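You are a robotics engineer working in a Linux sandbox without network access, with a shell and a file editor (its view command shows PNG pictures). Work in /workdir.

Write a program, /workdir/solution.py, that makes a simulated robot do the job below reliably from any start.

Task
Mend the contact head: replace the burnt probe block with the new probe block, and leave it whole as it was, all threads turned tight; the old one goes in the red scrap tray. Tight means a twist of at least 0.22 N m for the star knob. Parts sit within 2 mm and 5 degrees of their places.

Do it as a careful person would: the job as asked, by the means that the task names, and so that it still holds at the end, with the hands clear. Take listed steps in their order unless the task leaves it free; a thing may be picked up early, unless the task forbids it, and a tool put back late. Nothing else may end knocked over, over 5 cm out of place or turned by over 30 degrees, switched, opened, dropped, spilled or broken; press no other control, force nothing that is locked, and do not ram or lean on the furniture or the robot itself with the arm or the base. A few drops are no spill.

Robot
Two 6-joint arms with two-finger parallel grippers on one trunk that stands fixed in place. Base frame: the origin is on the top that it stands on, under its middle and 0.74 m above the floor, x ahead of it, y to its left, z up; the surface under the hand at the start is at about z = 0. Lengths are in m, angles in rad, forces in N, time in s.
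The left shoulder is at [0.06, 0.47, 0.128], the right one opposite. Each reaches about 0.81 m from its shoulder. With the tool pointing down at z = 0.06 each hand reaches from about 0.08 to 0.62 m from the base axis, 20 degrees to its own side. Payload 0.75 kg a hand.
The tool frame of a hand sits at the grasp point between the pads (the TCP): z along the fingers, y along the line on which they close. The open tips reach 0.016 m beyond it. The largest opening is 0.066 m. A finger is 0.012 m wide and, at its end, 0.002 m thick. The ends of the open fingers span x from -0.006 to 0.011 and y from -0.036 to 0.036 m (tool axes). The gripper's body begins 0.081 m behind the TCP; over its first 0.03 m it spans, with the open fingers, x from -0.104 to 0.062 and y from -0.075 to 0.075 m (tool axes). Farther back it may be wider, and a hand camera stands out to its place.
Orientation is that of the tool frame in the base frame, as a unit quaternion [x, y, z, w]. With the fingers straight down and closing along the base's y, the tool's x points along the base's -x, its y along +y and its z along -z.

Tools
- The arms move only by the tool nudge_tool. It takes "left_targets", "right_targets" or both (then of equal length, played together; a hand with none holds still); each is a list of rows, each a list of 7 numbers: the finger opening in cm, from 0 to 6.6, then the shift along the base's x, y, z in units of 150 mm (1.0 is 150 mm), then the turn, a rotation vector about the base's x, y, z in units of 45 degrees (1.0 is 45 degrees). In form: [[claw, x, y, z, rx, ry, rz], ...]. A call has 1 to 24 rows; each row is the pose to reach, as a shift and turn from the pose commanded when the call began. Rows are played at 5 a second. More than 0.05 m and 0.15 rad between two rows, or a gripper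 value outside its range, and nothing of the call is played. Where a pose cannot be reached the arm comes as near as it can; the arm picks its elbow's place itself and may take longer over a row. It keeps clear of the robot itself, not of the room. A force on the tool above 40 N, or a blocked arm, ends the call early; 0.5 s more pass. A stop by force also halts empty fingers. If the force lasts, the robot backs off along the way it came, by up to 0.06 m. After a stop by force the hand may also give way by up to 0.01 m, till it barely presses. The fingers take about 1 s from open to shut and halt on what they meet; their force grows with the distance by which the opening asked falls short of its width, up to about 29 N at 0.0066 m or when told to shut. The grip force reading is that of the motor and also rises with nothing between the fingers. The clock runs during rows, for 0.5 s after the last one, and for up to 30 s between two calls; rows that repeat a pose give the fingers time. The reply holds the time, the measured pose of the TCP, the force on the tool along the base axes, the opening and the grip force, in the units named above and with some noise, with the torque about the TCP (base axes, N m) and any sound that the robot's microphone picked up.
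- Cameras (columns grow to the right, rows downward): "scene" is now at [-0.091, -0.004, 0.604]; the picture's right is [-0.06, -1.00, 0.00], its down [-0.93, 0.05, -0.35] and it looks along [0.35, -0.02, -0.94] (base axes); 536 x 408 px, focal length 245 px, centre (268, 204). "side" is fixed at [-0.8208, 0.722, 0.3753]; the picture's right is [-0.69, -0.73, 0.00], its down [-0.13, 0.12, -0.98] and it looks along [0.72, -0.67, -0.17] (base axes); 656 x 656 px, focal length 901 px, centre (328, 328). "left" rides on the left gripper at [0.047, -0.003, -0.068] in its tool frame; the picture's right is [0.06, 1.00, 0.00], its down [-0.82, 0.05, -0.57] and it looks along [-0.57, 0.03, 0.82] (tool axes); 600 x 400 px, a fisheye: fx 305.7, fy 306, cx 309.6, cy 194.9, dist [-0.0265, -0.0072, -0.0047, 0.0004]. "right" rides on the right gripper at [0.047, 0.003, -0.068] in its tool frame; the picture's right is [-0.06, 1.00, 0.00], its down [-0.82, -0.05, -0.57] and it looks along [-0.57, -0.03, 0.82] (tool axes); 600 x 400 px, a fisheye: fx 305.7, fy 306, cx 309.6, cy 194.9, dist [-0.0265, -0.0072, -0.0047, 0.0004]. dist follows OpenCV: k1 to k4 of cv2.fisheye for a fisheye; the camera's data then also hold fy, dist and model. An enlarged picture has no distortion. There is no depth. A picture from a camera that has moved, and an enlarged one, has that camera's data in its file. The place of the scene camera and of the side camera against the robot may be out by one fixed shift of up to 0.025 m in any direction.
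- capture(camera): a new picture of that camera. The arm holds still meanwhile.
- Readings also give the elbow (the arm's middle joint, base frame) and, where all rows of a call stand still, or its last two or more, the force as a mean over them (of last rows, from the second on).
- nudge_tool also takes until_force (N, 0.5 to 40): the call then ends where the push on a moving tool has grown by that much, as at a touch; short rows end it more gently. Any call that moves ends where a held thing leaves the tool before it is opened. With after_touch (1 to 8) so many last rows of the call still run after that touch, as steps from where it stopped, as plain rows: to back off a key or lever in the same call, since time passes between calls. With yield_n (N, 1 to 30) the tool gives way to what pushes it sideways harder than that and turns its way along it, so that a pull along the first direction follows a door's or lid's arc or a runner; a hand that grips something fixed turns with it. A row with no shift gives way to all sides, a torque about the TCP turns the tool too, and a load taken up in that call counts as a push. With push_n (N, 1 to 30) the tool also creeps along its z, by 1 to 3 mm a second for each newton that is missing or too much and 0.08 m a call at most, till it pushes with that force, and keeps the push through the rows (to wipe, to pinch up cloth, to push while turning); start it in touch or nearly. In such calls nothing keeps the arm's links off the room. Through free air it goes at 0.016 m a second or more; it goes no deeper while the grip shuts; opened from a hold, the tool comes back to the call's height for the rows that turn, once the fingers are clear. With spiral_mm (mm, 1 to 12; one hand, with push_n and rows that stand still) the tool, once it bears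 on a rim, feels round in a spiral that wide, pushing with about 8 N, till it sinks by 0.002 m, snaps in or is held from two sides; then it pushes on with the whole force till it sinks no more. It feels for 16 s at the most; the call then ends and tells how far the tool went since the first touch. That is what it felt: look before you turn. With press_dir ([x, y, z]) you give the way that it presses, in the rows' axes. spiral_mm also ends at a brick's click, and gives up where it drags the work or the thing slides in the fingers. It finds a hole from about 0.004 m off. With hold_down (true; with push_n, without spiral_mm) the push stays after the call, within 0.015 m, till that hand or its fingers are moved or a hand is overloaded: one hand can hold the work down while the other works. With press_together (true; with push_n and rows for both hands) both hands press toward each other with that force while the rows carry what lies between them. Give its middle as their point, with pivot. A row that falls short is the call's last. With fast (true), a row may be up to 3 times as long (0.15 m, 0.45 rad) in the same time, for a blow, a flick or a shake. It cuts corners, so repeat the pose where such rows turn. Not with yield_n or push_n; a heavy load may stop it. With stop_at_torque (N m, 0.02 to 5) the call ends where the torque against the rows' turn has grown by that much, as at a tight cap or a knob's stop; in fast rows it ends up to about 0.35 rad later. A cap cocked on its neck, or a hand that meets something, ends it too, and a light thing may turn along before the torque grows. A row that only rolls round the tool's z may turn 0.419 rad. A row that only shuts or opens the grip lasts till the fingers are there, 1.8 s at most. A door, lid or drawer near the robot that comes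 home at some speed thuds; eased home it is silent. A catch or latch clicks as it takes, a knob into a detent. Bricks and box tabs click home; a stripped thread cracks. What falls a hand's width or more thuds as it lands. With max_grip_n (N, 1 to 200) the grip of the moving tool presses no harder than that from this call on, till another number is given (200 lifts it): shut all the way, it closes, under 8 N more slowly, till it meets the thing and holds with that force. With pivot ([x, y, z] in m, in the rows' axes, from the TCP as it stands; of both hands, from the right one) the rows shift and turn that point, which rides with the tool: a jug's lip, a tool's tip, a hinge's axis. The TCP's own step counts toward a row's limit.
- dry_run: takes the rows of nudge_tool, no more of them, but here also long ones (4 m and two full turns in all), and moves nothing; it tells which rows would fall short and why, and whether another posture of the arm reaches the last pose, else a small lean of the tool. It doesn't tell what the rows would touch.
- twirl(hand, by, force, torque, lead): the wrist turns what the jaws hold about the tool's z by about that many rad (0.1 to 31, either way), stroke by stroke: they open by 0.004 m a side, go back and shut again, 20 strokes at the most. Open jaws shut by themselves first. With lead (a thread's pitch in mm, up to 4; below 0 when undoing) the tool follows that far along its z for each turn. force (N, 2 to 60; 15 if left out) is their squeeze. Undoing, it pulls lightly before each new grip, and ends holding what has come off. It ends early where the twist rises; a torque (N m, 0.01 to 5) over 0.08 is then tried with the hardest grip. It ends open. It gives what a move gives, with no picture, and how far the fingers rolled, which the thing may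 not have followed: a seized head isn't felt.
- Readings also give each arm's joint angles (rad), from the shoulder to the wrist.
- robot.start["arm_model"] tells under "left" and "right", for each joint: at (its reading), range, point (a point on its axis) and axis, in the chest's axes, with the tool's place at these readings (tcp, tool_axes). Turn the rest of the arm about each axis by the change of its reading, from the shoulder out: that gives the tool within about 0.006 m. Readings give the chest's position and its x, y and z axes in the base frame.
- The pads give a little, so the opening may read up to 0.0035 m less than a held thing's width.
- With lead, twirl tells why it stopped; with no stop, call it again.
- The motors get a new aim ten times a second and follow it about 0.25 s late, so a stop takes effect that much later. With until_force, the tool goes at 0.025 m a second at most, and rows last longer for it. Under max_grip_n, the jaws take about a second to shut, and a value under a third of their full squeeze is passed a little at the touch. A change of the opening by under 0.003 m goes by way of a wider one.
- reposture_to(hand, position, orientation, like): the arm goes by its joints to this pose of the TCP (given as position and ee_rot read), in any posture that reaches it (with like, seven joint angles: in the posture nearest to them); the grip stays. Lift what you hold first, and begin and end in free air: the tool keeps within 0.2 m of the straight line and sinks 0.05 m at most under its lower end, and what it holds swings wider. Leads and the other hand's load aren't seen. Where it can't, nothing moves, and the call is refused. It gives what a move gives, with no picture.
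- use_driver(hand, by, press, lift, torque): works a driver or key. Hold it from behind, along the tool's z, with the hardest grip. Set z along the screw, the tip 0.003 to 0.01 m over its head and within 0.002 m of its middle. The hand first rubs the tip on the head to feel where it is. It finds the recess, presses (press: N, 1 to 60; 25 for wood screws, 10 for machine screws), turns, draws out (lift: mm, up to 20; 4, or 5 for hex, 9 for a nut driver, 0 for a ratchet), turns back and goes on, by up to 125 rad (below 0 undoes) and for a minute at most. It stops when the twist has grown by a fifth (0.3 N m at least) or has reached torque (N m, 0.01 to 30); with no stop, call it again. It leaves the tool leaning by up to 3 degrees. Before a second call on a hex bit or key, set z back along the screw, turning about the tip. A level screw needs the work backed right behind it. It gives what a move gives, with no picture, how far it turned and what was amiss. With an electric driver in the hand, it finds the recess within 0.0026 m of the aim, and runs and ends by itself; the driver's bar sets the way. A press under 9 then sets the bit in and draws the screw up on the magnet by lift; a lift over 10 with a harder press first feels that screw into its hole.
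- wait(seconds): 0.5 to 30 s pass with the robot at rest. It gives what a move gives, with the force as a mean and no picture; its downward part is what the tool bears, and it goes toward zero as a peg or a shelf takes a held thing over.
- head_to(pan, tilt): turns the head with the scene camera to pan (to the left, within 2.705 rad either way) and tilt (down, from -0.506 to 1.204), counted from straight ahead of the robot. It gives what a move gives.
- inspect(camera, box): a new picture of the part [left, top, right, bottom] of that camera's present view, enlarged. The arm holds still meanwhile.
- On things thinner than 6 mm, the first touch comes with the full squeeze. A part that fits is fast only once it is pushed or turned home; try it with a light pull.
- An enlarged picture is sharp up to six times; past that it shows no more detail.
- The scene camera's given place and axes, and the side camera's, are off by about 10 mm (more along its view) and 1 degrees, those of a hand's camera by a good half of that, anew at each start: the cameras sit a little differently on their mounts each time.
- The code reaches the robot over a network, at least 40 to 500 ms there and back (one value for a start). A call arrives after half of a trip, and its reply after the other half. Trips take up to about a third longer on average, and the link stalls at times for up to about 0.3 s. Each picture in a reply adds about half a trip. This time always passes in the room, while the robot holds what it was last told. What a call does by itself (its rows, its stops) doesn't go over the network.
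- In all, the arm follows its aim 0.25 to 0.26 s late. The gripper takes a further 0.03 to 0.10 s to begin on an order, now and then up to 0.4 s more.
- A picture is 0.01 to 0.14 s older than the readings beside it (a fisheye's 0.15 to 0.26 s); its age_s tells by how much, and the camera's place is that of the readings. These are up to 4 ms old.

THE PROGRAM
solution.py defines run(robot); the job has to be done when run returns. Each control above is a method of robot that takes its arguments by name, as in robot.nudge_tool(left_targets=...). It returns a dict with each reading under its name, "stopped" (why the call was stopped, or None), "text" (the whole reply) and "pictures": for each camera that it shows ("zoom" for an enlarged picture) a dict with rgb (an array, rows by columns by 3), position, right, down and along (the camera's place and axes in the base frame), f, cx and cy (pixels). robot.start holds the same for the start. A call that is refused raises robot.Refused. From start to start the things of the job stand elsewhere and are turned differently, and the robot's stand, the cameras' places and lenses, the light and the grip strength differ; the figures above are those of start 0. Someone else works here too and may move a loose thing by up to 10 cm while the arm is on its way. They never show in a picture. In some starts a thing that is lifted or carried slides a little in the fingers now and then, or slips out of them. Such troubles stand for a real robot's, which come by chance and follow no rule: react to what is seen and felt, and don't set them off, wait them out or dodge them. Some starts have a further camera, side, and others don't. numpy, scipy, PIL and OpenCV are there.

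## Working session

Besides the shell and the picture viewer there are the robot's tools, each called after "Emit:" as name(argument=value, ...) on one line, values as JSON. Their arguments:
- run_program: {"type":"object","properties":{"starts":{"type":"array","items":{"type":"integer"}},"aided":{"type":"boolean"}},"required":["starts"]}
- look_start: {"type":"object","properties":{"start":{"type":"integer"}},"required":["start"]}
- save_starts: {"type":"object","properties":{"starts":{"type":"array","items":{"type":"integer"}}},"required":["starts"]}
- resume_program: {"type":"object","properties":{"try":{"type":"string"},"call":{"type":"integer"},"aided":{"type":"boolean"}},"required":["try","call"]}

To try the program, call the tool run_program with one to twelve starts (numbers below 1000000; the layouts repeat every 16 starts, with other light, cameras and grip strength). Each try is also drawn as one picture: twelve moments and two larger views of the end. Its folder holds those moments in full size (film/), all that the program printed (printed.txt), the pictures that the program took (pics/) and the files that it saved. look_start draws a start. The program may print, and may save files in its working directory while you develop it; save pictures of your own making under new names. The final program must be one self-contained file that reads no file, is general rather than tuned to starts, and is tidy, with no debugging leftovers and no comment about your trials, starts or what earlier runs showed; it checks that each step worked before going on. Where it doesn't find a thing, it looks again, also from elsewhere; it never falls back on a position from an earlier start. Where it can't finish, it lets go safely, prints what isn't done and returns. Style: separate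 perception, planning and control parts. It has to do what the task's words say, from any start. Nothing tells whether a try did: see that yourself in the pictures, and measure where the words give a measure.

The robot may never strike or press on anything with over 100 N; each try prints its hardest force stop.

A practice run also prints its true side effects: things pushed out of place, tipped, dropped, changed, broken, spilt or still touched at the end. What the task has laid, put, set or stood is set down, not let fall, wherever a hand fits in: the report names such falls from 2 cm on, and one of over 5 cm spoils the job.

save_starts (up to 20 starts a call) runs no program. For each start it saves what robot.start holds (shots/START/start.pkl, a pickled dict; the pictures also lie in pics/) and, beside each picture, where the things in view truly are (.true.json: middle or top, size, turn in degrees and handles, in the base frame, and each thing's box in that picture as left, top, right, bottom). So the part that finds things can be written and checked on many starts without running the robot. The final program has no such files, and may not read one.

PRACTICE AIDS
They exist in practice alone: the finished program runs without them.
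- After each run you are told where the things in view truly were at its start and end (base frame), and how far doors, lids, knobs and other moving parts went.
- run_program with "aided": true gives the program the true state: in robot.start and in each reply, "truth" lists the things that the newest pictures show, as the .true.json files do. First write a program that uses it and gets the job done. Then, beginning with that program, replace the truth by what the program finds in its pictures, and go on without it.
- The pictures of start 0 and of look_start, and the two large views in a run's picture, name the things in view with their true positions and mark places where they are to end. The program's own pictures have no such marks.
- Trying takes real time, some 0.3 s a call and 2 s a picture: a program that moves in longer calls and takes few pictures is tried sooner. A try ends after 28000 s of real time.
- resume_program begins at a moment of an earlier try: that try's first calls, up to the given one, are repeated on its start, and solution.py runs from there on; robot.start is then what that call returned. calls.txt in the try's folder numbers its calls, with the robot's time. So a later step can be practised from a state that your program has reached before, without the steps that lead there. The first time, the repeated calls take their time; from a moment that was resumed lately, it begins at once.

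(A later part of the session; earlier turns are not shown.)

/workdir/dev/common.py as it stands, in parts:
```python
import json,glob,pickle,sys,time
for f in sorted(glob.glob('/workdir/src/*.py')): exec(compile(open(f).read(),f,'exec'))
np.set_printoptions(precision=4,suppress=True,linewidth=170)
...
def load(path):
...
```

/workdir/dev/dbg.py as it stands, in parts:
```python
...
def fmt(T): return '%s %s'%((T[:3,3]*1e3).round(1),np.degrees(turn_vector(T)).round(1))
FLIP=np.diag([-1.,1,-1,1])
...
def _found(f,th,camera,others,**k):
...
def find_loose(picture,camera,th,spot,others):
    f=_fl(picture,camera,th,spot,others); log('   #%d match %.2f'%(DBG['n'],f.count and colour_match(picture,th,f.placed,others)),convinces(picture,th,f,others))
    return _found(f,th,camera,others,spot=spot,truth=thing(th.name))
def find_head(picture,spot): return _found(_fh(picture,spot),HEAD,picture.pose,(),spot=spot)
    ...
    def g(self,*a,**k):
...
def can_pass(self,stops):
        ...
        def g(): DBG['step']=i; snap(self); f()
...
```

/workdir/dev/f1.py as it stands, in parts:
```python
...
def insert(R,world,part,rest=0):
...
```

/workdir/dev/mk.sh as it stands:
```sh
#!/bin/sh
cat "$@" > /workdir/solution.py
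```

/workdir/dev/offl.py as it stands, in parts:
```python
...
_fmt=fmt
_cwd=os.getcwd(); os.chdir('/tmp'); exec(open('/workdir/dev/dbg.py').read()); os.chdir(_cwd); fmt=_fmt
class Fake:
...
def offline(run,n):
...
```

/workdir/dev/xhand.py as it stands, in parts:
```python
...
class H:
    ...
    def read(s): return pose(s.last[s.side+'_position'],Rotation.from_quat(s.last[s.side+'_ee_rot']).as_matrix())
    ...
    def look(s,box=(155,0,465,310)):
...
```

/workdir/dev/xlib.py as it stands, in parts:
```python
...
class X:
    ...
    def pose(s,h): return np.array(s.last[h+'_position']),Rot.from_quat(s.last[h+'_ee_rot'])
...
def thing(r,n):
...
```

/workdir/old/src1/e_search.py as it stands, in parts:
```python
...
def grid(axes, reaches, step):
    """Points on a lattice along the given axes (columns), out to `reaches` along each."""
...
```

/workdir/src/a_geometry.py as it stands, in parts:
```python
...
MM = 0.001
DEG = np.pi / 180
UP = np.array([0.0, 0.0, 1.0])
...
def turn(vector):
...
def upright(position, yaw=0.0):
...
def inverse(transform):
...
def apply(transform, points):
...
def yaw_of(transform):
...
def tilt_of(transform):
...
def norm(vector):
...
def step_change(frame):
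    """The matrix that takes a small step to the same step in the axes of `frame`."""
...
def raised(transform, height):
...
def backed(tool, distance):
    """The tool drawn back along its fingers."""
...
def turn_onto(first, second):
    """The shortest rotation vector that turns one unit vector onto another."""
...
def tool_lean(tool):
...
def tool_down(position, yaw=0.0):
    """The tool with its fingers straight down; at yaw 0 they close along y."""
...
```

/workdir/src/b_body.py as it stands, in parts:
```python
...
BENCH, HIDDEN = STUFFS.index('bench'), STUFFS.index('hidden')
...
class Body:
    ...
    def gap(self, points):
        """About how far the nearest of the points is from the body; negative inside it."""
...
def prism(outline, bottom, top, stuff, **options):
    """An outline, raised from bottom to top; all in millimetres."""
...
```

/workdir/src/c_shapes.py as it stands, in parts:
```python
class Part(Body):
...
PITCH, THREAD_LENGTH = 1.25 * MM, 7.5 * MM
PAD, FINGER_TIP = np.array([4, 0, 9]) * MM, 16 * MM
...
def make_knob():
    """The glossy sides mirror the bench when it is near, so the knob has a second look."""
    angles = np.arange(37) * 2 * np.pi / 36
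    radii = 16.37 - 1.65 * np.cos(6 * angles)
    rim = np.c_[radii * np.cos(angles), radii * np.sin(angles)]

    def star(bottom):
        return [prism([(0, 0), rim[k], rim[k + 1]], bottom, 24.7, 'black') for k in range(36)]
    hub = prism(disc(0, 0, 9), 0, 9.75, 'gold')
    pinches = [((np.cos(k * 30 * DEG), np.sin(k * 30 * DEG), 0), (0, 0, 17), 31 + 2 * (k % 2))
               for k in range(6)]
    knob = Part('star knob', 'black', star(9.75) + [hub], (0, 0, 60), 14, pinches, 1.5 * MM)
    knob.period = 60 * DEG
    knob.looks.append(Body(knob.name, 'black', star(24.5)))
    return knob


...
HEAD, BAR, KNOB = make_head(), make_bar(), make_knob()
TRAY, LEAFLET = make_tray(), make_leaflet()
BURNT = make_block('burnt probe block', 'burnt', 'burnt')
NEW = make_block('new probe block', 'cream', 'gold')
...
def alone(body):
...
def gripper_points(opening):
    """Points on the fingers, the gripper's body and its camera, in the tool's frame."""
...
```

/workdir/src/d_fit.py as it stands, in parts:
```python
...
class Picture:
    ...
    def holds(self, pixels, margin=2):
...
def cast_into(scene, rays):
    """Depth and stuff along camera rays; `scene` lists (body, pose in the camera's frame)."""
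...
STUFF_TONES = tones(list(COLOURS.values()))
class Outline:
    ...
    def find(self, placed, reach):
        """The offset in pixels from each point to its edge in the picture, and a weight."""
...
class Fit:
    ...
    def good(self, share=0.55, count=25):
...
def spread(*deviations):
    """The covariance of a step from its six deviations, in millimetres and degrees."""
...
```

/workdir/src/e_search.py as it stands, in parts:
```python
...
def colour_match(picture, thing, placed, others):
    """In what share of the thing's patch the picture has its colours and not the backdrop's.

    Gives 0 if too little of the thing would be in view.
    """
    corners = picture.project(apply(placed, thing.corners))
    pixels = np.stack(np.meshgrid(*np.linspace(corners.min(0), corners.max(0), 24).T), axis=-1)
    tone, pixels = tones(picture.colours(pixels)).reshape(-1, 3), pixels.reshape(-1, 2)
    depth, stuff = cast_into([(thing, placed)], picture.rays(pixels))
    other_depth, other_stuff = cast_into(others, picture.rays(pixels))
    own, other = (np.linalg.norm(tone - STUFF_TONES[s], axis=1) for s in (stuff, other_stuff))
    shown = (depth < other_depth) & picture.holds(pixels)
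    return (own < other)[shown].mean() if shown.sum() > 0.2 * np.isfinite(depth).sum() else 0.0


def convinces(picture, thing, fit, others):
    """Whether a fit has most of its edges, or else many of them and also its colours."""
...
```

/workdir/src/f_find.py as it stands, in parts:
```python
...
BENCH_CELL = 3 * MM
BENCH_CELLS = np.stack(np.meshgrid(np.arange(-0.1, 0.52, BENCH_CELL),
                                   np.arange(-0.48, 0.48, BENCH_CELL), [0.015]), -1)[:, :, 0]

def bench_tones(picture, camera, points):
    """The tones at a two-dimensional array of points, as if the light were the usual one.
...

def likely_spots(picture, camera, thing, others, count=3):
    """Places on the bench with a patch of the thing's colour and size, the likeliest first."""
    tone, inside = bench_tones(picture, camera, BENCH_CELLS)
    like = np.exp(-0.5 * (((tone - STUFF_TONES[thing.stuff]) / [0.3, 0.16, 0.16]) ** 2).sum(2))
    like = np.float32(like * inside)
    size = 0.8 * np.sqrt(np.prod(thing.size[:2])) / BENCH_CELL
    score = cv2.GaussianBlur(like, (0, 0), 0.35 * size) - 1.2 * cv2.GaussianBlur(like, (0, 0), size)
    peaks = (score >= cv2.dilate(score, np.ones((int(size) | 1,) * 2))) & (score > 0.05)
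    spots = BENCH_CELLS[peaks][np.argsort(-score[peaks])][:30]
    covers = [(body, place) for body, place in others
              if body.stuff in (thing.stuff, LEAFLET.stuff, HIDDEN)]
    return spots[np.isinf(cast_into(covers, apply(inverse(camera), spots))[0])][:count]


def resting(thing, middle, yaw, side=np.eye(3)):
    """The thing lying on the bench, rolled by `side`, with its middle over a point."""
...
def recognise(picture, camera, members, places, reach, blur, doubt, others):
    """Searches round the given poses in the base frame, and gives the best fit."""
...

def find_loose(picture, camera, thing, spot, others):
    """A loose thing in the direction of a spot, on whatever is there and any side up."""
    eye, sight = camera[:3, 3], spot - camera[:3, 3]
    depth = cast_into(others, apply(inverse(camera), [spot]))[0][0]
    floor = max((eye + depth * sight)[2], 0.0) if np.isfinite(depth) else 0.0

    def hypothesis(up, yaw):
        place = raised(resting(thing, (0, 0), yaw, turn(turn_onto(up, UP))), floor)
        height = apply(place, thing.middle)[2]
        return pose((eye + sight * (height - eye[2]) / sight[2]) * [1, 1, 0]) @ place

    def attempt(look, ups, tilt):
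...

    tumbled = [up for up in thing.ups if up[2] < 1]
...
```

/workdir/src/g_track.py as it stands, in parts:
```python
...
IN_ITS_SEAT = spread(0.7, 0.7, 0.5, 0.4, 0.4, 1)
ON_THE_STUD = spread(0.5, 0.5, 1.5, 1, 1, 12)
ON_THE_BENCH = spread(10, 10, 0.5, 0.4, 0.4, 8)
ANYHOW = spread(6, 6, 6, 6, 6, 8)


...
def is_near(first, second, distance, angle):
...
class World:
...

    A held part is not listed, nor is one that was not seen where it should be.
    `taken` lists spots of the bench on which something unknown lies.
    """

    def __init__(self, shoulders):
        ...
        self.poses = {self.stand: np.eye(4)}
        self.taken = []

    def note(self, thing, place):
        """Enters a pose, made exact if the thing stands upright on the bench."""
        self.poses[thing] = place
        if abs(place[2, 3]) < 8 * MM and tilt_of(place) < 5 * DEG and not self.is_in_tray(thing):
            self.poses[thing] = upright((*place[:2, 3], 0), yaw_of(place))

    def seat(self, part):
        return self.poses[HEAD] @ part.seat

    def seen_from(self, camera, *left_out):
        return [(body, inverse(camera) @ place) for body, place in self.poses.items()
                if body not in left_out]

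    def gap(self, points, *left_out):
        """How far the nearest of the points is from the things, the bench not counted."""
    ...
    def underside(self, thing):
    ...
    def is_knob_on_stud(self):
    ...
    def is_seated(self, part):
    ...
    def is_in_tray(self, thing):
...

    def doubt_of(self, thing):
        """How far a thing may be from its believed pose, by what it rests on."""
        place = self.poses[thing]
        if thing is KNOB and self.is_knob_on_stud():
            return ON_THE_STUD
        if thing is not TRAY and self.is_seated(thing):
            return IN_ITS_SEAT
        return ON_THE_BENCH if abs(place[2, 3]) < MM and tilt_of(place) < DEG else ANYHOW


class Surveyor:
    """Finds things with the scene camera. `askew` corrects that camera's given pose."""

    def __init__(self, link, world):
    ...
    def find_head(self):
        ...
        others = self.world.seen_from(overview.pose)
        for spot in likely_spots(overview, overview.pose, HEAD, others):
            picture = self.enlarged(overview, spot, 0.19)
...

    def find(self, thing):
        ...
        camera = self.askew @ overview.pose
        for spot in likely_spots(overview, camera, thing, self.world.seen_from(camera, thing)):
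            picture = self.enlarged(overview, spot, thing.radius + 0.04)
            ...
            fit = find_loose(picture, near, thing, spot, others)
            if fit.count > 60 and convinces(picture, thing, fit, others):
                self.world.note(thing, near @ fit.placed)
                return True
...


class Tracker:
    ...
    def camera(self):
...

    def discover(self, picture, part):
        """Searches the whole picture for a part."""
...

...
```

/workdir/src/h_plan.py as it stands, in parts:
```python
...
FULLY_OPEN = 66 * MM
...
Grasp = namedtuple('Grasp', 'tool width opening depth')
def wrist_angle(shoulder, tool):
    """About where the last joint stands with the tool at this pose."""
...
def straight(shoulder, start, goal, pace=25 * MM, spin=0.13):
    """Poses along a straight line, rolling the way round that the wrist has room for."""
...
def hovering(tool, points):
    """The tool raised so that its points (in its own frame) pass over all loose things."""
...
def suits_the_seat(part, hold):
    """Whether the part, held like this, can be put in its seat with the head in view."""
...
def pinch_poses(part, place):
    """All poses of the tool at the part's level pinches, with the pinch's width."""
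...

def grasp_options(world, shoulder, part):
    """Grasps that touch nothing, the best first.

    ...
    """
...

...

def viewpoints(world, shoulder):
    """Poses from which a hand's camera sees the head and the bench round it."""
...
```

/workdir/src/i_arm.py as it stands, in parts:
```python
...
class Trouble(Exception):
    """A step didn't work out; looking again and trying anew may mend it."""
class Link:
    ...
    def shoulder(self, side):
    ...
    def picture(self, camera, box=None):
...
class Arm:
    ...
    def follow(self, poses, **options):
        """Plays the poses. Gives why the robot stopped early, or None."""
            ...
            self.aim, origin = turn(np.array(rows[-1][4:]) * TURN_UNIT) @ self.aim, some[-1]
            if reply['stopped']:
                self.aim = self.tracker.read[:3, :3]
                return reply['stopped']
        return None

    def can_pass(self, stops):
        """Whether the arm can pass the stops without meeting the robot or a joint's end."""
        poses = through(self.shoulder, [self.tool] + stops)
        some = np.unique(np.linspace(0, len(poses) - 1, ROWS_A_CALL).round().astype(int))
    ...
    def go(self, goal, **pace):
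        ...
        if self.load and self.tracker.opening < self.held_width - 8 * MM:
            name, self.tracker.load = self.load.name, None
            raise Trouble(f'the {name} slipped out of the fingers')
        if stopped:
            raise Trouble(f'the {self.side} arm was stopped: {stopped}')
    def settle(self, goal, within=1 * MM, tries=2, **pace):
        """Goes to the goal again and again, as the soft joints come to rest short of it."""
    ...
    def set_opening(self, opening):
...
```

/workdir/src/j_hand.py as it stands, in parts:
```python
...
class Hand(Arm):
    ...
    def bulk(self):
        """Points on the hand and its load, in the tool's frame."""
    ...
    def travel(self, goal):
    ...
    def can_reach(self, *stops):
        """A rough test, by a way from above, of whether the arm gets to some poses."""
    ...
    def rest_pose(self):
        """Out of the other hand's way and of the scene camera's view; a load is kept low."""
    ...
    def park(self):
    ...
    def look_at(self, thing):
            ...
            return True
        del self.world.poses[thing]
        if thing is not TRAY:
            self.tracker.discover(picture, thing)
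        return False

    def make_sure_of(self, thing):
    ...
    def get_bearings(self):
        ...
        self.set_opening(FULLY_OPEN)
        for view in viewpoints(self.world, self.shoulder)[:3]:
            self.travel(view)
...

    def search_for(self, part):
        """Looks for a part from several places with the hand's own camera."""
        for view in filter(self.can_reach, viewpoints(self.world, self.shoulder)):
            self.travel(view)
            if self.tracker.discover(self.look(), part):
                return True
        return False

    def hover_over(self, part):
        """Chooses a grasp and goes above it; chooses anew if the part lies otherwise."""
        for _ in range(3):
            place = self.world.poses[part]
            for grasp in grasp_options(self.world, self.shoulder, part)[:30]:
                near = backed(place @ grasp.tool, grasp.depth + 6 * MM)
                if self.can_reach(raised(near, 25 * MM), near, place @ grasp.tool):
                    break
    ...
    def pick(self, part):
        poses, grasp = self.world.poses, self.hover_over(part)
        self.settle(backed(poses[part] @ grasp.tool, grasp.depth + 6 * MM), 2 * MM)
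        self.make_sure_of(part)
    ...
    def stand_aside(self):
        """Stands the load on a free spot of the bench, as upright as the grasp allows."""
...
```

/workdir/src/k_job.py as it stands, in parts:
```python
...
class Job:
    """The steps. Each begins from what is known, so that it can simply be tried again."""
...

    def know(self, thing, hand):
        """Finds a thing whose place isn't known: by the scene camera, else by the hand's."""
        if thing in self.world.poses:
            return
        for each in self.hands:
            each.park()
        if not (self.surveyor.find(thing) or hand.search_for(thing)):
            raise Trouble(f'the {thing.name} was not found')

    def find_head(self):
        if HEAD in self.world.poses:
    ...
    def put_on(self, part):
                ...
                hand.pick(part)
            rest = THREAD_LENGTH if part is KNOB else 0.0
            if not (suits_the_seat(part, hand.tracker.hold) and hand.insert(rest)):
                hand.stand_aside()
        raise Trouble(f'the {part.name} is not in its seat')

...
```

```bash
cd /workdir; mkdir -p old/src_v2; cp src/*.py old/src_v2/; python3 - <<'EOF'
import re
def sub(f,a,b):
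    s=open('src/'+f).read(); assert s.count(a)==1,(f,a,s.count(a)); open('src/'+f,'w').write(s.replace(a,b))

# shapes: knob seams and symmetric ups
sub('c_shapes.py','''    def star(bottom):
        return [prism([(0, 0), rim[k], rim[k + 1]], bottom, 24.7, 'black') for k in range(36)]
''','''    def star(bottom):
        wedges = [prism([(0, 0), rim[k], rim[k + 1]], bottom, 24.7, 'black') for k in range(36)]
        for wedge in wedges:
            on_rim = wedge.corners[:, :2].any(1)
            wedge.edges = [(ends, faces) for ends, faces in wedge.edges if on_rim[list(ends)].all()]
        return wedges
''')
sub('c_shapes.py','''    knob.period = 60 * DEG
''','''    knob.period = 60 * DEG
    knob.ups = [up for up in knob.ups if up[:2].min() == 0]
''')

# fit: colour match tells the thing's own stuffs apart
sub('d_fit.py','''    own, other = (np.linalg.norm(tone - STUFF_TONES[s], axis=1) for s in (stuff, other_stuff))
    shown = (depth < other_depth) & picture.holds(pixels)
    return (own < other)[shown].mean() if shown.sum() > 0.2 * np.isfinite(depth).sum() else 0.0
''','''    misses = np.linalg.norm(tone - STUFF_TONES[:, None], axis=2)
    own, other = (misses[each, np.arange(len(tone))] for each in (stuff, other_stuff))
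    right = (own < other) & (own <= misses[thing.stuffs].min(0))
    shown = (depth < other_depth) & picture.holds(pixels)
    return right[shown].mean() if shown.sum() > 0.2 * np.isfinite(depth).sum() else 0.0
''')

# search
sub('e_search.py','''np.arange(-0.1, 0.52, BENCH_CELL),
                                   np.arange(-0.48, 0.48, BENCH_CELL), [0.015])''','''np.arange(-0.08, 0.52, BENCH_CELL),
                                   np.arange(-0.6, 0.6, BENCH_CELL), [0.015])''')
sub('e_search.py','''def likely_spots(picture, camera, thing, others, count=3):''','''def likely_spots(picture, camera, thing, others, count):''')
sub('e_search.py','''    like = np.float32(like * inside)
''','''    like = np.float32(like * inside)
    covers = [(body, place) for body, place in others
              if body.stuff in (thing.stuff, LEAFLET.stuff, HIDDEN)]
    some = like > 0.05
    like[some] *= np.isinf(cast_into(covers, apply(inverse(camera), BENCH_CELLS[some]))[0])
''')
sub('e_search.py','''    spots = BENCH_CELLS[peaks][np.argsort(-score[peaks])][:30]
    covers = [(body, place) for body, place in others
              if body.stuff in (thing.stuff, LEAFLET.stuff, HIDDEN)]
    return spots[np.isinf(cast_into(covers, apply(inverse(camera), spots))[0])][:count]
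''','''    return list(BENCH_CELLS[peaks][np.argsort(-score[peaks])][:count])
''')
s=open('src/e_search.py').read(); i=s.index('def find_loose')
open('src/e_search.py','w').write(s[:i]+'''def floors_behind(camera, spot, radius, others):
    """The heights of what a thing in the direction of a spot may rest on."""
    points = spot + grid(np.eye(3), (radius, radius), radius / 3)
    depth = np.minimum(cast_into(others, apply(inverse(camera), points))[0], 10)
    heights = np.maximum(camera[2, 3] + depth * (points[:, 2] - camera[2, 3]), 0)
    heights, floors = heights[heights < 0.08], []
    while len(heights) and len(floors) < 3:
        alike = np.abs(heights - heights[:, None]) < 8 * MM
        most = alike[alike.sum(1).argmax()]
        floors.append(np.median(heights[most]))
        heights = heights[~most]
    return floors or [0.0]


def find_loose(picture, camera, thing, spot, others):
    """A loose thing in the direction of a spot, on whatever is there and any side up."""
    eye, sight = camera[:3, 3], spot - camera[:3, 3]
    floors = [0.0] if thing is TRAY else floors_behind(camera, spot, 0.5 * thing.radius, others)

    def hypothesis(up, yaw, floor):
        place = raised(resting(thing, (0, 0), yaw, turn(turn_onto(up, UP))), floor)
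        height = apply(place, thing.middle)[2]
        return pose((eye + sight * (height - eye[2]) / sight[2]) * [1, 1, 0]) @ place

    def attempts(look, ups, tilt):
        attitudes = [(up, yaw * DEG) for up in ups for yaw in range(0, 360, 15)
                     if yaw * DEG < thing.period - 1e-6 or abs(up[2]) < 1]
        return [recognise(picture, camera, alone(look),
                          [hypothesis(up, yaw, floor) for up, yaw in attitudes],
                          0.35 * thing.radius + 6 * MM, 0.06 * thing.radius,
                          spread(10, 10, 6, tilt, tilt, 15), others)
                for floor in floors if attitudes]

    def worth(fit):
        return fit.count and fit.merit * (0.2 + colour_match(picture, thing, fit.placed, others))**2

    tumbled = [up for up in thing.ups if up[2] < 1]
    fits = [fit for look in thing.looks for fit in attempts(look, [UP], 8 if tumbled else 1)]
    fits += attempts(thing, [up for up in tumbled if np.abs(up).max() == 1], 15)
    if not max(fits, key=worth).good(0.9):
        fits += attempts(thing, [up for up in tumbled if np.abs(up).max() < 1], 15)
    return max(fits, key=worth)
''')

# world
sub('g_track.py','''ANYHOW = spread(6, 6, 6, 6, 6, 8)
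''','''TUMBLED = spread(8, 8, 1.5, 6, 6, 8)
ANYHOW = spread(6, 6, 6, 6, 6, 8)
''') if 'ANYHOW = spread' in open('src/g_track.py').read() else sub('f_find.py','''ANYHOW = spread(6, 6, 6, 6, 6, 8)
''','''TUMBLED = spread(8, 8, 1.5, 6, 6, 8)
ANYHOW = spread(6, 6, 6, 6, 6, 8)
''')
EOF
wc -l src/e_search.py src/f_find.py; grep -n "^def \|^class " src/e_search.py src/f_find.py src/g_track.py
```

```text
  78 src/e_search.py
 102 src/f_find.py
 180 total
src/e_search.py:3:def search_shape(picture, members, guesses, shifts, blur, others=(), keep=3):
src/e_search.py:34:def best_fit(picture, members, starts, doubt, others=(), guess=None):
src/e_search.py:41:def locate(picture, thing, guess, doubt, others=()):
src/e_search.py:60:def colour_match(picture, thing, placed, others):
src/e_search.py:75:def convinces(picture, thing, fit, others):
src/f_find.py:12:def bench_tones(picture, camera, points):
src/f_find.py:27:def likely_spots(picture, camera, thing, others, count=3):
src/f_find.py:41:def resting(thing, middle, yaw, side=np.eye(3)):
src/f_find.py:49:def recognise(picture, camera, members, places, reach, blur, doubt, others):
src/f_find.py:65:def find_head(picture, spot):
src/f_find.py:73:def find_leaflet(picture):
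src/f_find.py:79:def find_loose(picture, camera, thing, spot, others):
src/g_track.py:13:def nearest_alike(thing, place, wanted):
src/g_track.py:19:def is_near(first, second, distance, angle):
src/g_track.py:24:class World:
src/g_track.py:88:class Surveyor:
src/g_track.py:139:class Tracker:Traceback (most recent call last):
  File "<stdin>", line 21, in <module>
  File "<stdin>", line 3, in sub
AssertionError: ('d_fit.py', '    own, other = (np.linalg.norm(tone - STUFF_TONES[s], axis=1) for s in (stuff, other_stuff))\n    shown = (depth < other_depth) & picture.holds(pixels)\n    return (own < other)[shown].mean() if shown.sum() > 0.2 * np.isfinite(depth).sum() else 0.0\n', 0)
```

```bash
cd /workdir; cat > dev/sub.py <<'EOF'
import glob
def sub(a,b):
    hits=[f for f in glob.glob('/workdir/src/*.py') if a in open(f).read()]
    assert len(hits)==1 and open(hits[0]).read().count(a)==1,(hits,a[:90])
    s=open(hits[0]).read(); open(hits[0],'w').write(s.replace(a,b))
def redef(head,new):
    """replace the def that begins with head (up to the next def/class at the same or lower indent)"""
    import re
    hits=[f for f in glob.glob('/workdir/src/*.py') if head in open(f).read()]
    assert len(hits)==1 and open(hits[0]).read().count(head)==1,(hits,head)
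    s=open(hits[0]).read(); i=s.index(head); i=s.rfind('\n',0,i)+1; ind=len(s[i:])-len(s[i:].lstrip(' '))
    m=re.compile(r'\n\n+(?= {0,%d}\S)'%ind).search(s,i); j=m.start() if m else len(s.rstrip('\n'))
    open(hits[0],'w').write(s[:i]+new.strip('\n')+s[j:])
EOF
python3 - <<'EOF'
exec(open('/workdir/dev/sub.py').read())
sub('''    own, other = (np.linalg.norm(tone - STUFF_TONES[s], axis=1) for s in (stuff, other_stuff))
    shown = (depth < other_depth) & picture.holds(pixels)
    return (own < other)[shown].mean() if shown.sum() > 0.2 * np.isfinite(depth).sum() else 0.0
''','''    misses = np.linalg.norm(tone - STUFF_TONES[:, None], axis=2)
    own, other = (misses[each, np.arange(len(tone))] for each in (stuff, other_stuff))
    right = (own < other) & (own <= misses[thing.stuffs].min(0))
    shown = (depth < other_depth) & picture.holds(pixels)
    return right[shown].mean() if shown.sum() > 0.2 * np.isfinite(depth).sum() else 0.0
''')
sub('''np.arange(-0.1, 0.52, BENCH_CELL),
                                   np.arange(-0.48, 0.48, BENCH_CELL), [0.015])''','''np.arange(-0.08, 0.52, BENCH_CELL),
                                   np.arange(-0.6, 0.6, BENCH_CELL), [0.015])''')
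redef('def likely_spots','''
def likely_spots(picture, camera, thing, others, count):
    """Places on the bench with a patch of the thing's colour and size, the likeliest first."""
    tone, inside = bench_tones(picture, camera, BENCH_CELLS)
    like = np.exp(-0.5 * (((tone - STUFF_TONES[thing.stuff]) / [0.3, 0.16, 0.16]) ** 2).sum(2))
    like = np.float32(like * inside)
    covers = [(body, place) for body, place in others
              if body.stuff in (thing.stuff, LEAFLET.stuff, HIDDEN)]
    some = like > 0.05
    like[some] *= np.isinf(cast_into(covers, apply(inverse(camera), BENCH_CELLS[some]))[0])
    size = 0.8 * np.sqrt(np.prod(thing.size[:2])) / BENCH_CELL
    score = cv2.GaussianBlur(like, (0, 0), 0.35 * size) - 1.2 * cv2.GaussianBlur(like, (0, 0), size)
    peaks = (score >= cv2.dilate(score, np.ones((int(size) | 1,) * 2))) & (score > 0.05)
    return list(BENCH_CELLS[peaks][np.argsort(-score[peaks])][:count])
''')
redef('def find_loose','''
def floors_behind(camera, spot, radius, others):
    """The heights of what a thing in the direction of a spot may rest on."""
    points = spot + grid(np.eye(3), (radius, radius), radius / 3)
    depth = np.minimum(cast_into(others, apply(inverse(camera), points))[0], 10)
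    heights = np.maximum(camera[2, 3] + depth * (points[:, 2] - camera[2, 3]), 0)
    heights, floors = heights[heights < 0.08], []
    while len(heights) and len(floors) < 3:
        alike = np.abs(heights - heights[:, None]) < 8 * MM
        most = alike[alike.sum(1).argmax()]
        floors.append(np.median(heights[most]))
        heights = heights[~most]
    return floors or [0.0]


def find_loose(picture, camera, thing, spot, others):
    """A loose thing in the direction of a spot, on whatever is there and any side up."""
    eye, sight = camera[:3, 3], spot - camera[:3, 3]
    floors = [0.0] if thing is TRAY else floors_behind(camera, spot, 0.5 * thing.radius, others)

    def hypothesis(up, yaw, floor):
        place = raised(resting(thing, (0, 0), yaw, turn(turn_onto(up, UP))), floor)
        height = apply(place, thing.middle)[2]
        return pose((eye + sight * (height - eye[2]) / sight[2]) * [1, 1, 0]) @ place

    def attempts(look, ups, tilt):
        attitudes = [(up, yaw * DEG) for up in ups for yaw in range(0, 360, 15)
                     if yaw * DEG < thing.period - 1e-6 or abs(up[2]) < 1]
        return [recognise(picture, camera, alone(look),
                          [hypothesis(up, yaw, floor) for up, yaw in attitudes],
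                          0.35 * thing.radius + 6 * MM, 0.06 * thing.radius,
                          spread(10, 10, 6, tilt, tilt, 15), others)
                for floor in floors if attitudes]

    def worth(fit):
        return fit.count and fit.merit * (0.2 + colour_match(picture, thing, fit.placed, others))

    tumbled = [up for up in thing.ups if up[2] < 1]
    fits = [fit for look in thing.looks for fit in attempts(look, [UP], 8 if tumbled else 1)]
    fits += attempts(thing, [up for up in tumbled if np.abs(up).max() == 1], 15)
    if not max(fits, key=worth).good(0.9):
        fits += attempts(thing, [up for up in tumbled if np.abs(up).max() < 1], 15)
    return max(fits, key=worth)
''')
sub('''ANYHOW = spread(6, 6, 6, 6, 6, 8)
''','''TUMBLED = spread(8, 8, 1.5, 6, 6, 8)
ANYHOW = spread(6, 6, 6, 6, 6, 8)
''')
sub('''    A held part is not listed, nor is one that was not seen where it should be.
    `taken` lists spots of the bench on which something unknown lies.
''','''    A held part is not listed, nor is one that was not seen where it should be: `traces`
    tells where that was. `taken` lists spots of the bench on which something unknown lies.
''')
sub('''        self.taken = []
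''','''        self.traces, self.taken = {}, []
''')
redef('def note(self','''
    def note(self, thing, place):
        """Enters a pose, made exact if the thing lies on the bench."""
        self.poses[thing] = place
        if abs(self.underside(thing)) < 8 * MM and not self.is_in_tray(thing):
            self.poses[thing] = raised(place, -self.underside(thing))
            leans = self.gap(apply(place, thing.points), thing) < 4 * MM
            if tilt_of(place) < (5 if leans else 12) * DEG:
                self.poses[thing] = resting(thing, apply(place, thing.middle), yaw_of(place))

    def forget(self, thing):
        if thing in self.poses:
            self.traces[thing] = apply(self.poses.pop(thing), thing.middle)
''')
redef('def doubt_of','''
    def doubt_of(self, thing):
        """How far a thing may be from its believed pose, by what it rests on."""
        place = self.poses[thing]
        if thing is KNOB and self.is_knob_on_stud():
            return ON_THE_STUD
        if thing is not TRAY and self.is_seated(thing):
            return IN_ITS_SEAT
        if abs(self.underside(thing)) > MM:
            return ANYHOW
        link = step_change(inverse(pose(apply(place, thing.middle))) @ place)
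        return ON_THE_BENCH if tilt_of(place) < DEG else link @ TUMBLED @ link.T
''')
sub('''likely_spots(overview, overview.pose, HEAD, others):''','''likely_spots(overview, overview.pose, HEAD, others, 3):''')
sub('''        for spot in likely_spots(overview, camera, thing, self.world.seen_from(camera, thing)):''','''        for spot in likely_spots(overview, camera, thing, self.world.seen_from(camera, thing), 5):''')
sub('''            if fit.count > 60 and convinces(picture, thing, fit, others):
                self.world.note(thing, near''','''            if fit.count > 50 and convinces(picture, thing, fit, others):
                self.world.note(thing, near''')
redef('def discover','''
    def discover(self, picture, part, *hints):
        """Searches the whole picture for a part, and also at some hinted spots."""
        others = self.others(part)
        for spot in likely_spots(picture, self.camera, part, others, 2) + list(hints):
            fit = find_loose(picture, self.camera, part, spot, others)
            if fit.count > 60 and convinces(picture, part, fit, others):
                self.world.note(part, self.camera @ fit.placed)
                return True
        return False
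''')

# planning
redef('def grasp_options','''
def room_at_foot(shoulder, points):
    """How far points keep from the space round an arm's foot that the robot shuns."""
    beside = np.linalg.norm((points - shoulder)[:, :2], axis=1) - 0.112
    return np.maximum(beside, points[:, 2] - 0.076).min()


def fitted_grasp(world, part, tool, width, room, rise):
    """The grasp at a pinch, with `room` in the opening, if the hand touches nothing on its way."""
    place, opening = world.poses[part], min(width + room, FULLY_OPEN)
    points = gripper_points(opening)
    margins = 1.5 * MM + 0.07 * (FINGER_TIP - points[:, 2])
    lack = (margins - apply(tool, points)[:, 2]).max()
    goal = backed(tool, max(rise, lack / -tool[2, 2]))
    depth = FINGER_TIP - apply(inverse(goal) @ place, part.hull)[:, 2].min()
    way = np.stack([apply(backed(goal, back), points) for back in (0, depth / 2, depth)])
    if (lack < 6 * MM and world.gap(np.vstack(way), part) > 1.5 * MM
            and world.gap(np.vstack(way[:, points[:, 2] < -60 * MM]), part) > 7 * MM):
        return Grasp(inverse(place) @ goal, width, opening, depth)
    return None


def grasp_options(world, shoulder, part):
    """Grasps that touch nothing, the best first.

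    The best are those with which the part can go into its seat, or else be stood upright.
    """
    place, options = world.poses[part], []
    for tool, width in pinch_poses(part, place):
        wrist, inner = abs(wrist_angle(shoulder, tool)), inverse(place) @ tool
        at_foot = room_at_foot(shoulder, apply(tool, gripper_points(width + 12 * MM)))
        if wrist > 168 * DEG or at_foot < -12 * MM:
            continue
        cost = wrist / np.pi + (width - part.pinches[0][2]) ** 2 / (20 * MM) ** 2
        cost += 2 * abs(tool[2, 1]) + 0.5 * (part is KNOB and width > part.pinches[0][2])
        if part is BURNT:
            cost += tool_lean(tool) / (20 * DEG)
        else:
            cost += tool_lean(inner) / (20 * DEG) + 2 * (not suits_the_seat(part, inverse(inner)))
        for squeeze, (room, rise) in enumerate(product((24 * MM, 12 * MM), (0, 4 * MM))):
            grasp = fitted_grasp(world, part, tool, width, room, rise)
            if grasp:
                options.append((cost + 0.4 * squeeze + 0.5 * (at_foot < 0), grasp))
                break
    return [grasp for _, grasp in sorted(options, key=lambda option: option[0])]


def approach(place, grasp):
    """The tool's poses over a part, just short of it and round it."""
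    near = backed(place @ grasp.tool, grasp.depth + 6 * MM)
    return raised(near, 25 * MM), near, place @ grasp.tool
''')
redef('def viewpoints','''
def views_of_head(world, shoulder):
    """Poses from which a hand's camera sees the whole head."""
    middle, side = apply(world.poses[HEAD], HEAD.middle), np.sign(shoulder[1])
    return [tool_down((middle[0] + x, middle[1] + side * y, 0.17), -side * 90 * DEG)
            for x, y in ((0, 0.05), (0, 0.1), (0.07, 0.13))]


def views_of_spot(world, shoulder, spot, turned=0.0):
    """Free poses from which a hand's camera sees a spot, best with the wrist so `turned`."""
    views = [tool_down((*spot[:2], max(0.14, spot[2] + 0.1)), yaw * DEG) @ pose((0.04, 0, 0))
             for yaw in range(0, 360, 45)]
    views = [view for view in views if abs(wrist_angle(shoulder, view)) < 150 * DEG
             and world.gap(apply(view, gripper_points(FULLY_OPEN))) > 20 * MM]
    return sorted(views, key=lambda view: abs(wrist_angle(shoulder, view) - turned))


def search_spots(shoulder, first):
    """Spots that cover an arm's part of the bench, from a given one outward."""
    spots = [spot for spot in first * [1, 1, 0] + grid(np.eye(3), (0.6, 0.9), 0.14)
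             if -0.08 < spot[0] < 0.45 and 0.1 < norm((spot - shoulder)[:2]) < 0.62]
    return [first] + sorted(spots, key=lambda spot: norm(spot - first))
''')

# arm
sub('''            if reply['stopped']:
                self.aim = self.tracker.read[:3, :3]
                return reply['stopped']
''','''            if reply['stopped'] or 'out of reach' in reply['text']:
                self.aim = self.tracker.read[:3, :3]
                return reply['stopped'] or 'a pose was out of its reach'
''')
sub('''            name, self.tracker.load = self.load.name, None
            raise Trouble(f'the {name} slipped out of the fingers')
''','''            part, self.tracker.load = self.load, None
            self.world.traces[part] = apply(self.tool @ self.tracker.hold, part.middle)
            raise Trouble(f'the {part.name} slipped out of the fingers')
''')

# hand
sub('''        del self.world.poses[thing]
        if thing is not TRAY:
            self.tracker.discover(picture, thing)
''','''        self.world.forget(thing)
        if thing is not TRAY:
            self.tracker.discover(picture, thing, self.world.traces[thing])
''')
sub('''viewpoints(self.world, self.shoulder)[:3]:''','''views_of_head(self.world, self.shoulder):''')
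redef('def search_for','''
    def search_for(self, part):
        """Looks for a part with the hand's camera, first where there is a trace of it."""
        self.world.forget(part)
        first = self.world.traces.get(part, self.world.seat(BURNT)[:3, 3])
        if not self.load:
            self.set_opening(FULLY_OPEN)
        for count, spot in enumerate(search_spots(self.shoulder, first)):
            views = views_of_spot(self.world, self.shoulder, spot, 100 * DEG * (count == 1))
            for view in islice(filter(self.can_reach, views), 1):
                self.travel(view)
                if self.tracker.discover(self.look(), part, *[first] * (count < 2)):
                    return True
        return False
''')
redef('def hover_over','''
    def choose_grasp(self, part):
        for grasp in grasp_options(self.world, self.shoulder, part)[:30]:
            if self.can_reach(*approach(self.world.poses[part], grasp)):
                return grasp
        self.world.forget(part)
        raise Trouble(f'no way was found to grip the {part.name}')

    def hover_over(self, part):
        """Chooses a grasp and goes above it; chooses anew if the part lies otherwise."""
        for _ in range(4):
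            place, grasp = self.world.poses[part], self.choose_grasp(part)
            self.set_opening(grasp.opening)
            self.travel(hovering(approach(place, grasp)[0], self.bulk()))
            self.make_sure_of(part)
            seen = self.world.poses[part]
            if is_near(place, seen, 10 * MM, 8 * DEG) and self.can_pass(approach(seen, grasp)[1:]):
                return grasp
        raise Trouble(f'the hand did not get over the {part.name}')
''')
sub('''self.settle(backed(poses[part] @ grasp.tool, grasp.depth + 6 * MM), 2 * MM)''','''self.settle(approach(poses[part], grasp)[1], 2 * MM)''')
sub('''[self.tool] + stops)''','''[self.tool, *stops])''')
redef('def know(self','''
    def know(self, thing, hand):
        """Finds a thing whose place isn't known. The scene camera tells the hand where to look."""
        if thing in self.world.poses:
            return
        for each in self.hands:
            each.park()
        if not (self.surveyor.find(thing) and thing is TRAY or hand.search_for(thing)):
            raise Trouble(f'the {thing.name} was not found')
''')
EOF
cat src/*.py | awk 'length>100{print NR": "length}'; python3 -c "
exec(open('/workdir/dev/common.py').read()); print(len(KNOB.points),len(KNOB.ups),np.round(KNOB.ups,1).tolist())"
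```

```text
1024 8 [[0.7, 0.0, 0.7], [1.0, 0.0, 0.0], [0.7, 0.0, -0.7], [0.0, 0.7, 0.7], [0.0, 1.0, 0.0], [0.0, 0.7, -0.7], [0.0, 0.0, 1.0], [0.0, 0.0, -1.0]]
```

```bash
cd /workdir; python3 - <<'EOF'
exec(open('/workdir/dev/sub.py').read())
sub('''            rest = THREAD_LENGTH if part is KNOB else 0.0
            if not (suits_the_seat(part, hand.tracker.hold) and hand.insert(rest)):
                hand.stand_aside()
''','''            if not suits_the_seat(part, hand.tracker.hold):
                hand.stand_aside()
            elif not hand.insert(THREAD_LENGTH if part is KNOB else 0.0):
                hand.stand_aside()
                self.world.forget(part)
''')
s=open('dev/dbg.py').read()
s=s.replace("return _found(f,th,camera,others,spot=spot,truth=thing(th.name))","return _found(f,th,camera,others,spot=spot,truth=thing(th.name),jpg=cv2.imencode('.png',picture.rgb)[1].tobytes(),pic=dict(f=picture.focal,c=picture.centre,pose=picture.pose),stand=[T for b,T in others if b.name=='robot'])")
open('dev/dbg.py','w').write(s)
EOF
cat > /tmp/t.py <<'EOF'
exec(open('/workdir/dev/offl.py').read())
import glob,time
for run in sorted(glob.glob('/workdir/runs/01[78]_*')):
    run=run.split('/')[-1]
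    try: S=pickle.load(open(f'/workdir/runs/{run}/snaps.pkl','rb'))
    except Exception as e: continue
    out=[]
    for n,step,_ in S:
        if step in (1,2,3,4,5,6) and step not in [o[0] for o in out]:
            job=offline(run,n); w=job.world; w.traces={}
            part={1:KNOB,2:BAR,3:BURNT,4:NEW,5:BAR,6:KNOB}[step]
            if part not in w.poses: continue
            t=time.time(); g=grasp_options(w,(job.left if part is BURNT else job.right).shoulder,part)
            out.append((step,len(g),g and '%d/%d/%d'%(tool_lean(w.poses[part]@g[0].tool)/DEG+.5,g[0].opening*1e3,g[0].tool[2,3]*1e3+.5)))
    print(run,out,'%.1f'%(time.time()-t))
EOF
python3 /tmp/t.py
```

```text
017_start1 [(1, 71, '0/55/26'), (2, 7, '0/50/18'), (3, 7, '0/64/29'), (4, 7, '12/66/17'), (5, 11, '0/50/18'), (6, 74, '0/55/26')] 0.7
017_start11 [(1, 71, '0/55/26'), (2, 7, '0/50/18'), (3, 7, '0/64/29'), (4, 21, '0/64/29')] 0.1
017_start2 [(1, 83, '0/55/26'), (2, 14, '0/50/18'), (3, 14, '0/64/29'), (4, 24, '0/64/29'), (5, 11, '0/50/18'), (6, 70, '0/55/26')] 1.2
017_start3 [(1, 69, '0/55/26'), (2, 7, '0/50/18'), (3, 7, '0/64/29'), (4, 23, '0/64/29'), (5, 6, '0/50/18'), (6, 68, '0/55/26')] 0.8
017_start4 [(1, 81, '0/55/26'), (2, 14, '0/50/18'), (3, 14, '0/64/29'), (4, 20, '0/64/33'), (5, 6, '0/50/18'), (6, 63, '0/55/26')] 0.7
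017_start5 [(1, 82, '0/55/26'), (2, 14, '0/50/18'), (3, 14, '0/64/29'), (4, 25, '0/64/29'), (5, 5, '0/50/18'), (6, 71, '0/55/26')] 0.5
018_start0 [(1, 83, '0/55/26'), (2, 14, '0/50/18'), (3, 14, '0/64/29'), (4, 24, '0/64/29'), (5, 11, '0/50/18'), (6, 67, '0/55/26')] 0.6
018_start10 [(1, 82, '0/55/26'), (2, 14, '0/50/18'), (3, 8, '0/64/29'), (4, 27, '0/64/29'), (5, 12, '0/50/18'), (6, 73, '0/55/26')] 0.7
018_start11 [(1, 72, '0/55/26'), (2, 7, '0/50/18'), (3, 7, '0/64/29'), (4, 21, '0/64/29'), (5, 11, '0/50/18'), (6, 72, '0/55/26')] 0.7
018_start12 [(1, 83, '0/55/26'), (2, 14, '0/50/18'), (3, 14, '0/64/29'), (4, 25, '0/64/29'), (5, 10, '0/50/18'), (6, 58, '0/55/26')] 0.9
018_start13 [(1, 68, '0/55/26'), (2, 7, '0/50/18'), (3, 7, '0/64/29'), (4, 23, '0/64/29'), (5, 7, '0/50/18'), (6, 66, '0/55/26')] 0.6
018_start14 [(1, 81, '0/55/26'), (2, 14, '0/50/18'), (3, 14, '0/64/29'), (4, 25, '0/64/29'), (5, 12, '0/50/18'), (6, 69, '0/55/26')] 0.6
018_start15 [(1, 68, '0/55/26'), (2, 7, '0/50/18'), (3, 7, '0/64/29'), (4, 27, '0/64/29'), (5, 5, '0/50/18'), (6, 72, '0/55/26')] 0.6
018_start27 [(1, 72, '0/55/26'), (2, 7, '0/50/18'), (3, 7, '0/64/29'), (4, 21, '0/64/29'), (5, 11, '0/50/18'), (6, 72, '0/55/26')] 0.6
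018_start6 [(1, 83, '0/55/26'), (2, 14, '0/50/18'), (3, 14, '0/64/29'), (4, 17, '0/64/29'), (5, 5, '0/50/18'), (6, 62, '0/55/26')] 0.7
018_start7 [(1, 84, '0/55/26'), (2, 14, '0/50/18'), (3, 14, '0/64/29'), (4, 26, '0/64/29'), (5, 5, '0/50/18'), (6, 73, '0/55/26')] 0.7
018_start8 [(1, 83, '0/55/26'), (2, 14, '0/50/18'), (3, 14, '0/64/29'), (4, 22, '0/64/29'), (5, 5, '0/50/18'), (6, 55, '0/55/26')] 0.7
018_start9 [(1, 83, '0/55/26'), (2, 14, '0/50/18'), (3, 14, '0/64/29'), (4, 19, '0/64/29'), (5, 6, '0/50/18'), (6, 73, '0/55/26')] 0.5
```

```bash
cd /workdir; dev/mk.sh src/*.py dev/dbg.py dev/drop.py; python3 -c "import ast;ast.parse(open('solution.py').read())"
```

```text
(no output)
```

Emit:
run_program(starts=[32,33,34,35,36,37,38,39,40,41,42,43], aided=true)

```text
start 32: the simulator could not run this start; take another

start 33: the simulator could not run this start; take another

start 34: the simulator could not run this start; take another

start 35: the simulator could not run this start; take another

start 36: the simulator could not run this start; take another

start 37: the simulator could not run this start; take another

start 38: the simulator could not run this start; take another

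start 39: the simulator could not run this start; take another

start 40: the simulator could not run this start; take another

start 41: the simulator could not run this start; take another

start 42: the simulator could not run this start; take another

start 43: the simulator could not run this start; take another
```

```bash
cd /workdir; ls runs | tail -15; ls runs/023* 2>/dev/null | head; df -h . | tail -1; free -g | head -2; cd /tmp && python3 -c "exec(open('/workdir/solution.py').read()); print('imports ok', run)"
```

```text
019_start16
019_start17
019_start18
019_start19
019_start20
019_start21
019_start22
019_start23
019_start24
019_start25
019_start26
019_start28
020_start4
021_start17
022_start4
/dev/vda        252G  1.6G   80G   2% /
               total        used        free      shared  buff/cache   available
Mem:               3           0           3           0           0           3
imports ok <function run at 0x7f09deb102c0>
```

Emit:
run_program(starts=[44], aided=true)

```text
start 44: the program ran to its end; ended at 18 s after 13 calls; force stops 0; side effects: none; picture: runs/024_start44/film.png
truly, at the start (base frame, m): new probe block middle [0.092, -0.225, 0.017], turned -25.0 degrees; clamp bar middle [0.18, -0.077, 0.054], turned -90.0 degrees; star knob middle [0.18, -0.074, 0.073], turned -90.0 degrees; burnt probe block middle [0.18, -0.022, 0.051], turned -90.0 degrees; scrap tray top [0.175, 0.2, 0.004], turned -90.0 degrees; leaflet middle [0.487, -0.09, 0.133], turned -84.0 degrees; red scrap tray middle [0.175, 0.2, 0.018], turned -90.0 degrees
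truly, at the end (base frame, m): new probe block middle [0.092, -0.225, 0.017], turned -25.0 degrees; clamp bar middle [0.18, -0.077, 0.054], turned -90.0 degrees; star knob middle [0.18, -0.074, 0.073], turned -90.0 degrees; burnt probe block middle [0.18, -0.022, 0.051], turned -90.0 degrees; scrap tray top [0.175, 0.2, 0.004], turned -90.0 degrees; red scrap tray middle [0.175, 0.2, 0.018], turned -90.0 degrees; leaflet middle [0.487, -0.09, 0.133], turned -84.0 degrees
the left arm was stopped: a pose was out of its reach
the left arm was stopped: a pose was out of its reach
the left arm was stopped: a pose was out of its reach
the left arm was stopped: a pose was out of its reach
the left arm was stopped: a pose was out of its reach
the left arm was stopped: a pose was out of its reach
the left arm was stopped: a pose was out of its reach
the left arm was stopped: a pose was out of its reach
not done: find the contact head; take off the star knob; take off the clamp bar; put the burnt probe block in the tray; seat the new probe block; put on the clamp bar; screw on the star knob; check the head
```

```bash
cd /workdir; cat runs/024_start44/log.txt | head -20; cat > /tmp/e.py <<'EOF'

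def run(robot):
    job=Job(robot)
    def tell(h,tag): print(tag,fmt(h.tool@FLIP),[l[:260] for l in h.link.readings['text'].split('\n') if 'reach' in l or 'command' in l],h.link.readings.get('stopped'))
    for h in job.hands:
        tell(h,'start')
        for g in (raised(h.tool, max(0.31 - h.tool[2, 3], 0.0)),raised(h.rest_pose(), 0.03),h.rest_pose()):
            print(h.follow(straight(h.shoulder,h.tool,g))); tell(h,'to '+fmt(g@FLIP))
EOF
dev/mk.sh src/*.py dev/dbg.py /tmp/e.py; python3 - <<'EOF'
import pickle,numpy as np
for s in range(16):
    d=pickle.load(open(f'/workdir/shots/{s}/start.pkl','rb')); print(s,np.round(d['left_position'],3),np.round(d['right_position'],3),np.round(d['left_joint angles'],2))
print(d['arm_model']['left']['range'])
EOF
```

```text
#0 SNAP step 0
#0 >> get_ready t=0 real=0
#1 TROUBLE the left arm was stopped: a pose was out of its reach
#1 SNAP step 0
#1 >> get_ready t=1 real=1
#2 TROUBLE the left arm was stopped: a pose was out of its reach
#2 SNAP step 0
#2 >> get_ready t=2 real=2
#3 TROUBLE the left arm was stopped: a pose was out of its reach
#3 SNAP step 0
#3 >> get_ready t=3 real=3
#4 TROUBLE the left arm was stopped: a pose was out of its reach
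#4 SNAP step 0
#4 >> get_ready t=4 real=4
#5 TROUBLE the left arm was stopped: a pose was out of its reach
#5 SNAP step 0
#5 >> get_ready t=5 real=5
#6 TROUBLE the left arm was stopped: a pose was out of its reach
#6 SNAP step 0
#6 >> get_ready t=7 real=6
0 [0.286 0.044 0.266] [ 0.297 -0.295  0.291] [1.08 0.56 0.   0.62 0.   1.99 1.08]
1 [0.301 0.471 0.32 ] [ 0.297 -0.296  0.326] [-0.   -0.34  0.    1.6   0.    1.89 -0.  ]
2 [0.341 0.091 0.238] [ 0.342 -0.24   0.24 ] [0.93 0.45 0.   0.9  0.   1.81 0.93]
3 [0.303 0.183 0.24 ] [ 0.33  -0.123  0.239] [0.87 0.07 0.   1.44 0.   1.65 0.86]
4 [0.312 0.166 0.239] [ 0.28  -0.065  0.274] [0.88 0.14 0.   1.36 0.   1.67 0.87]
5 [0.35  0.044 0.238] [ 0.352 -0.225  0.24 ] [0.97 0.78 0.   0.31 0.   2.07 0.96]
6 [0.319 0.153 0.263] [ 0.27  -0.1    0.288] [0.88 0.2  0.   1.19 0.   1.77 0.88]
7 [0.286 0.033 0.238] [ 0.337 -0.247  0.24 ] [1.09 0.56 0.   0.72 0.   1.89 1.09]
8 [0.351 0.044 0.241] [ 0.337 -0.247  0.265] [0.97 0.79 0.   0.28 0.   2.08 0.96]
9 [0.349 0.054 0.237] [ 0.355 -0.219  0.24 ] [0.96 0.66 0.   0.53 0.   1.97 0.96]
10 [0.286 0.039 0.273] [ 0.35  -0.229  0.241] [1.09 0.62 0.   0.48 0.   2.06 1.08]
11 [0.396 0.469 0.302] [ 0.328 -0.368  0.309] [ 0.   -0.03  0.    1.36 -0.    1.83  0.  ]
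12 [0.286 0.032 0.238] [ 0.347 -0.232  0.24 ] [1.09 0.57 0.   0.7  0.   1.9  1.09]
13 [0.332 0.121 0.239] [ 0.336 -0.106  0.264] [0.91 0.32 0.   1.11 0.   1.74 0.9 ]
14 [0.288 0.011 0.238] [ 0.342 -0.323  0.297] [1.11 0.73 0.   0.41 0.   2.02 1.1 ]
15 [0.289 0.014 0.242] [ 0.407 -0.386  0.241] [1.11 0.7  0.   0.46 0.   2.   1.1 ]
[[-3.05433, 3.05433], [-1.81514, 1.22173], [0.0, 0.0], [0.03491, 3.10669], [-3.05433, 3.05433], [-1.8326, 2.19911], [-3.05433, 3.05433]]
```

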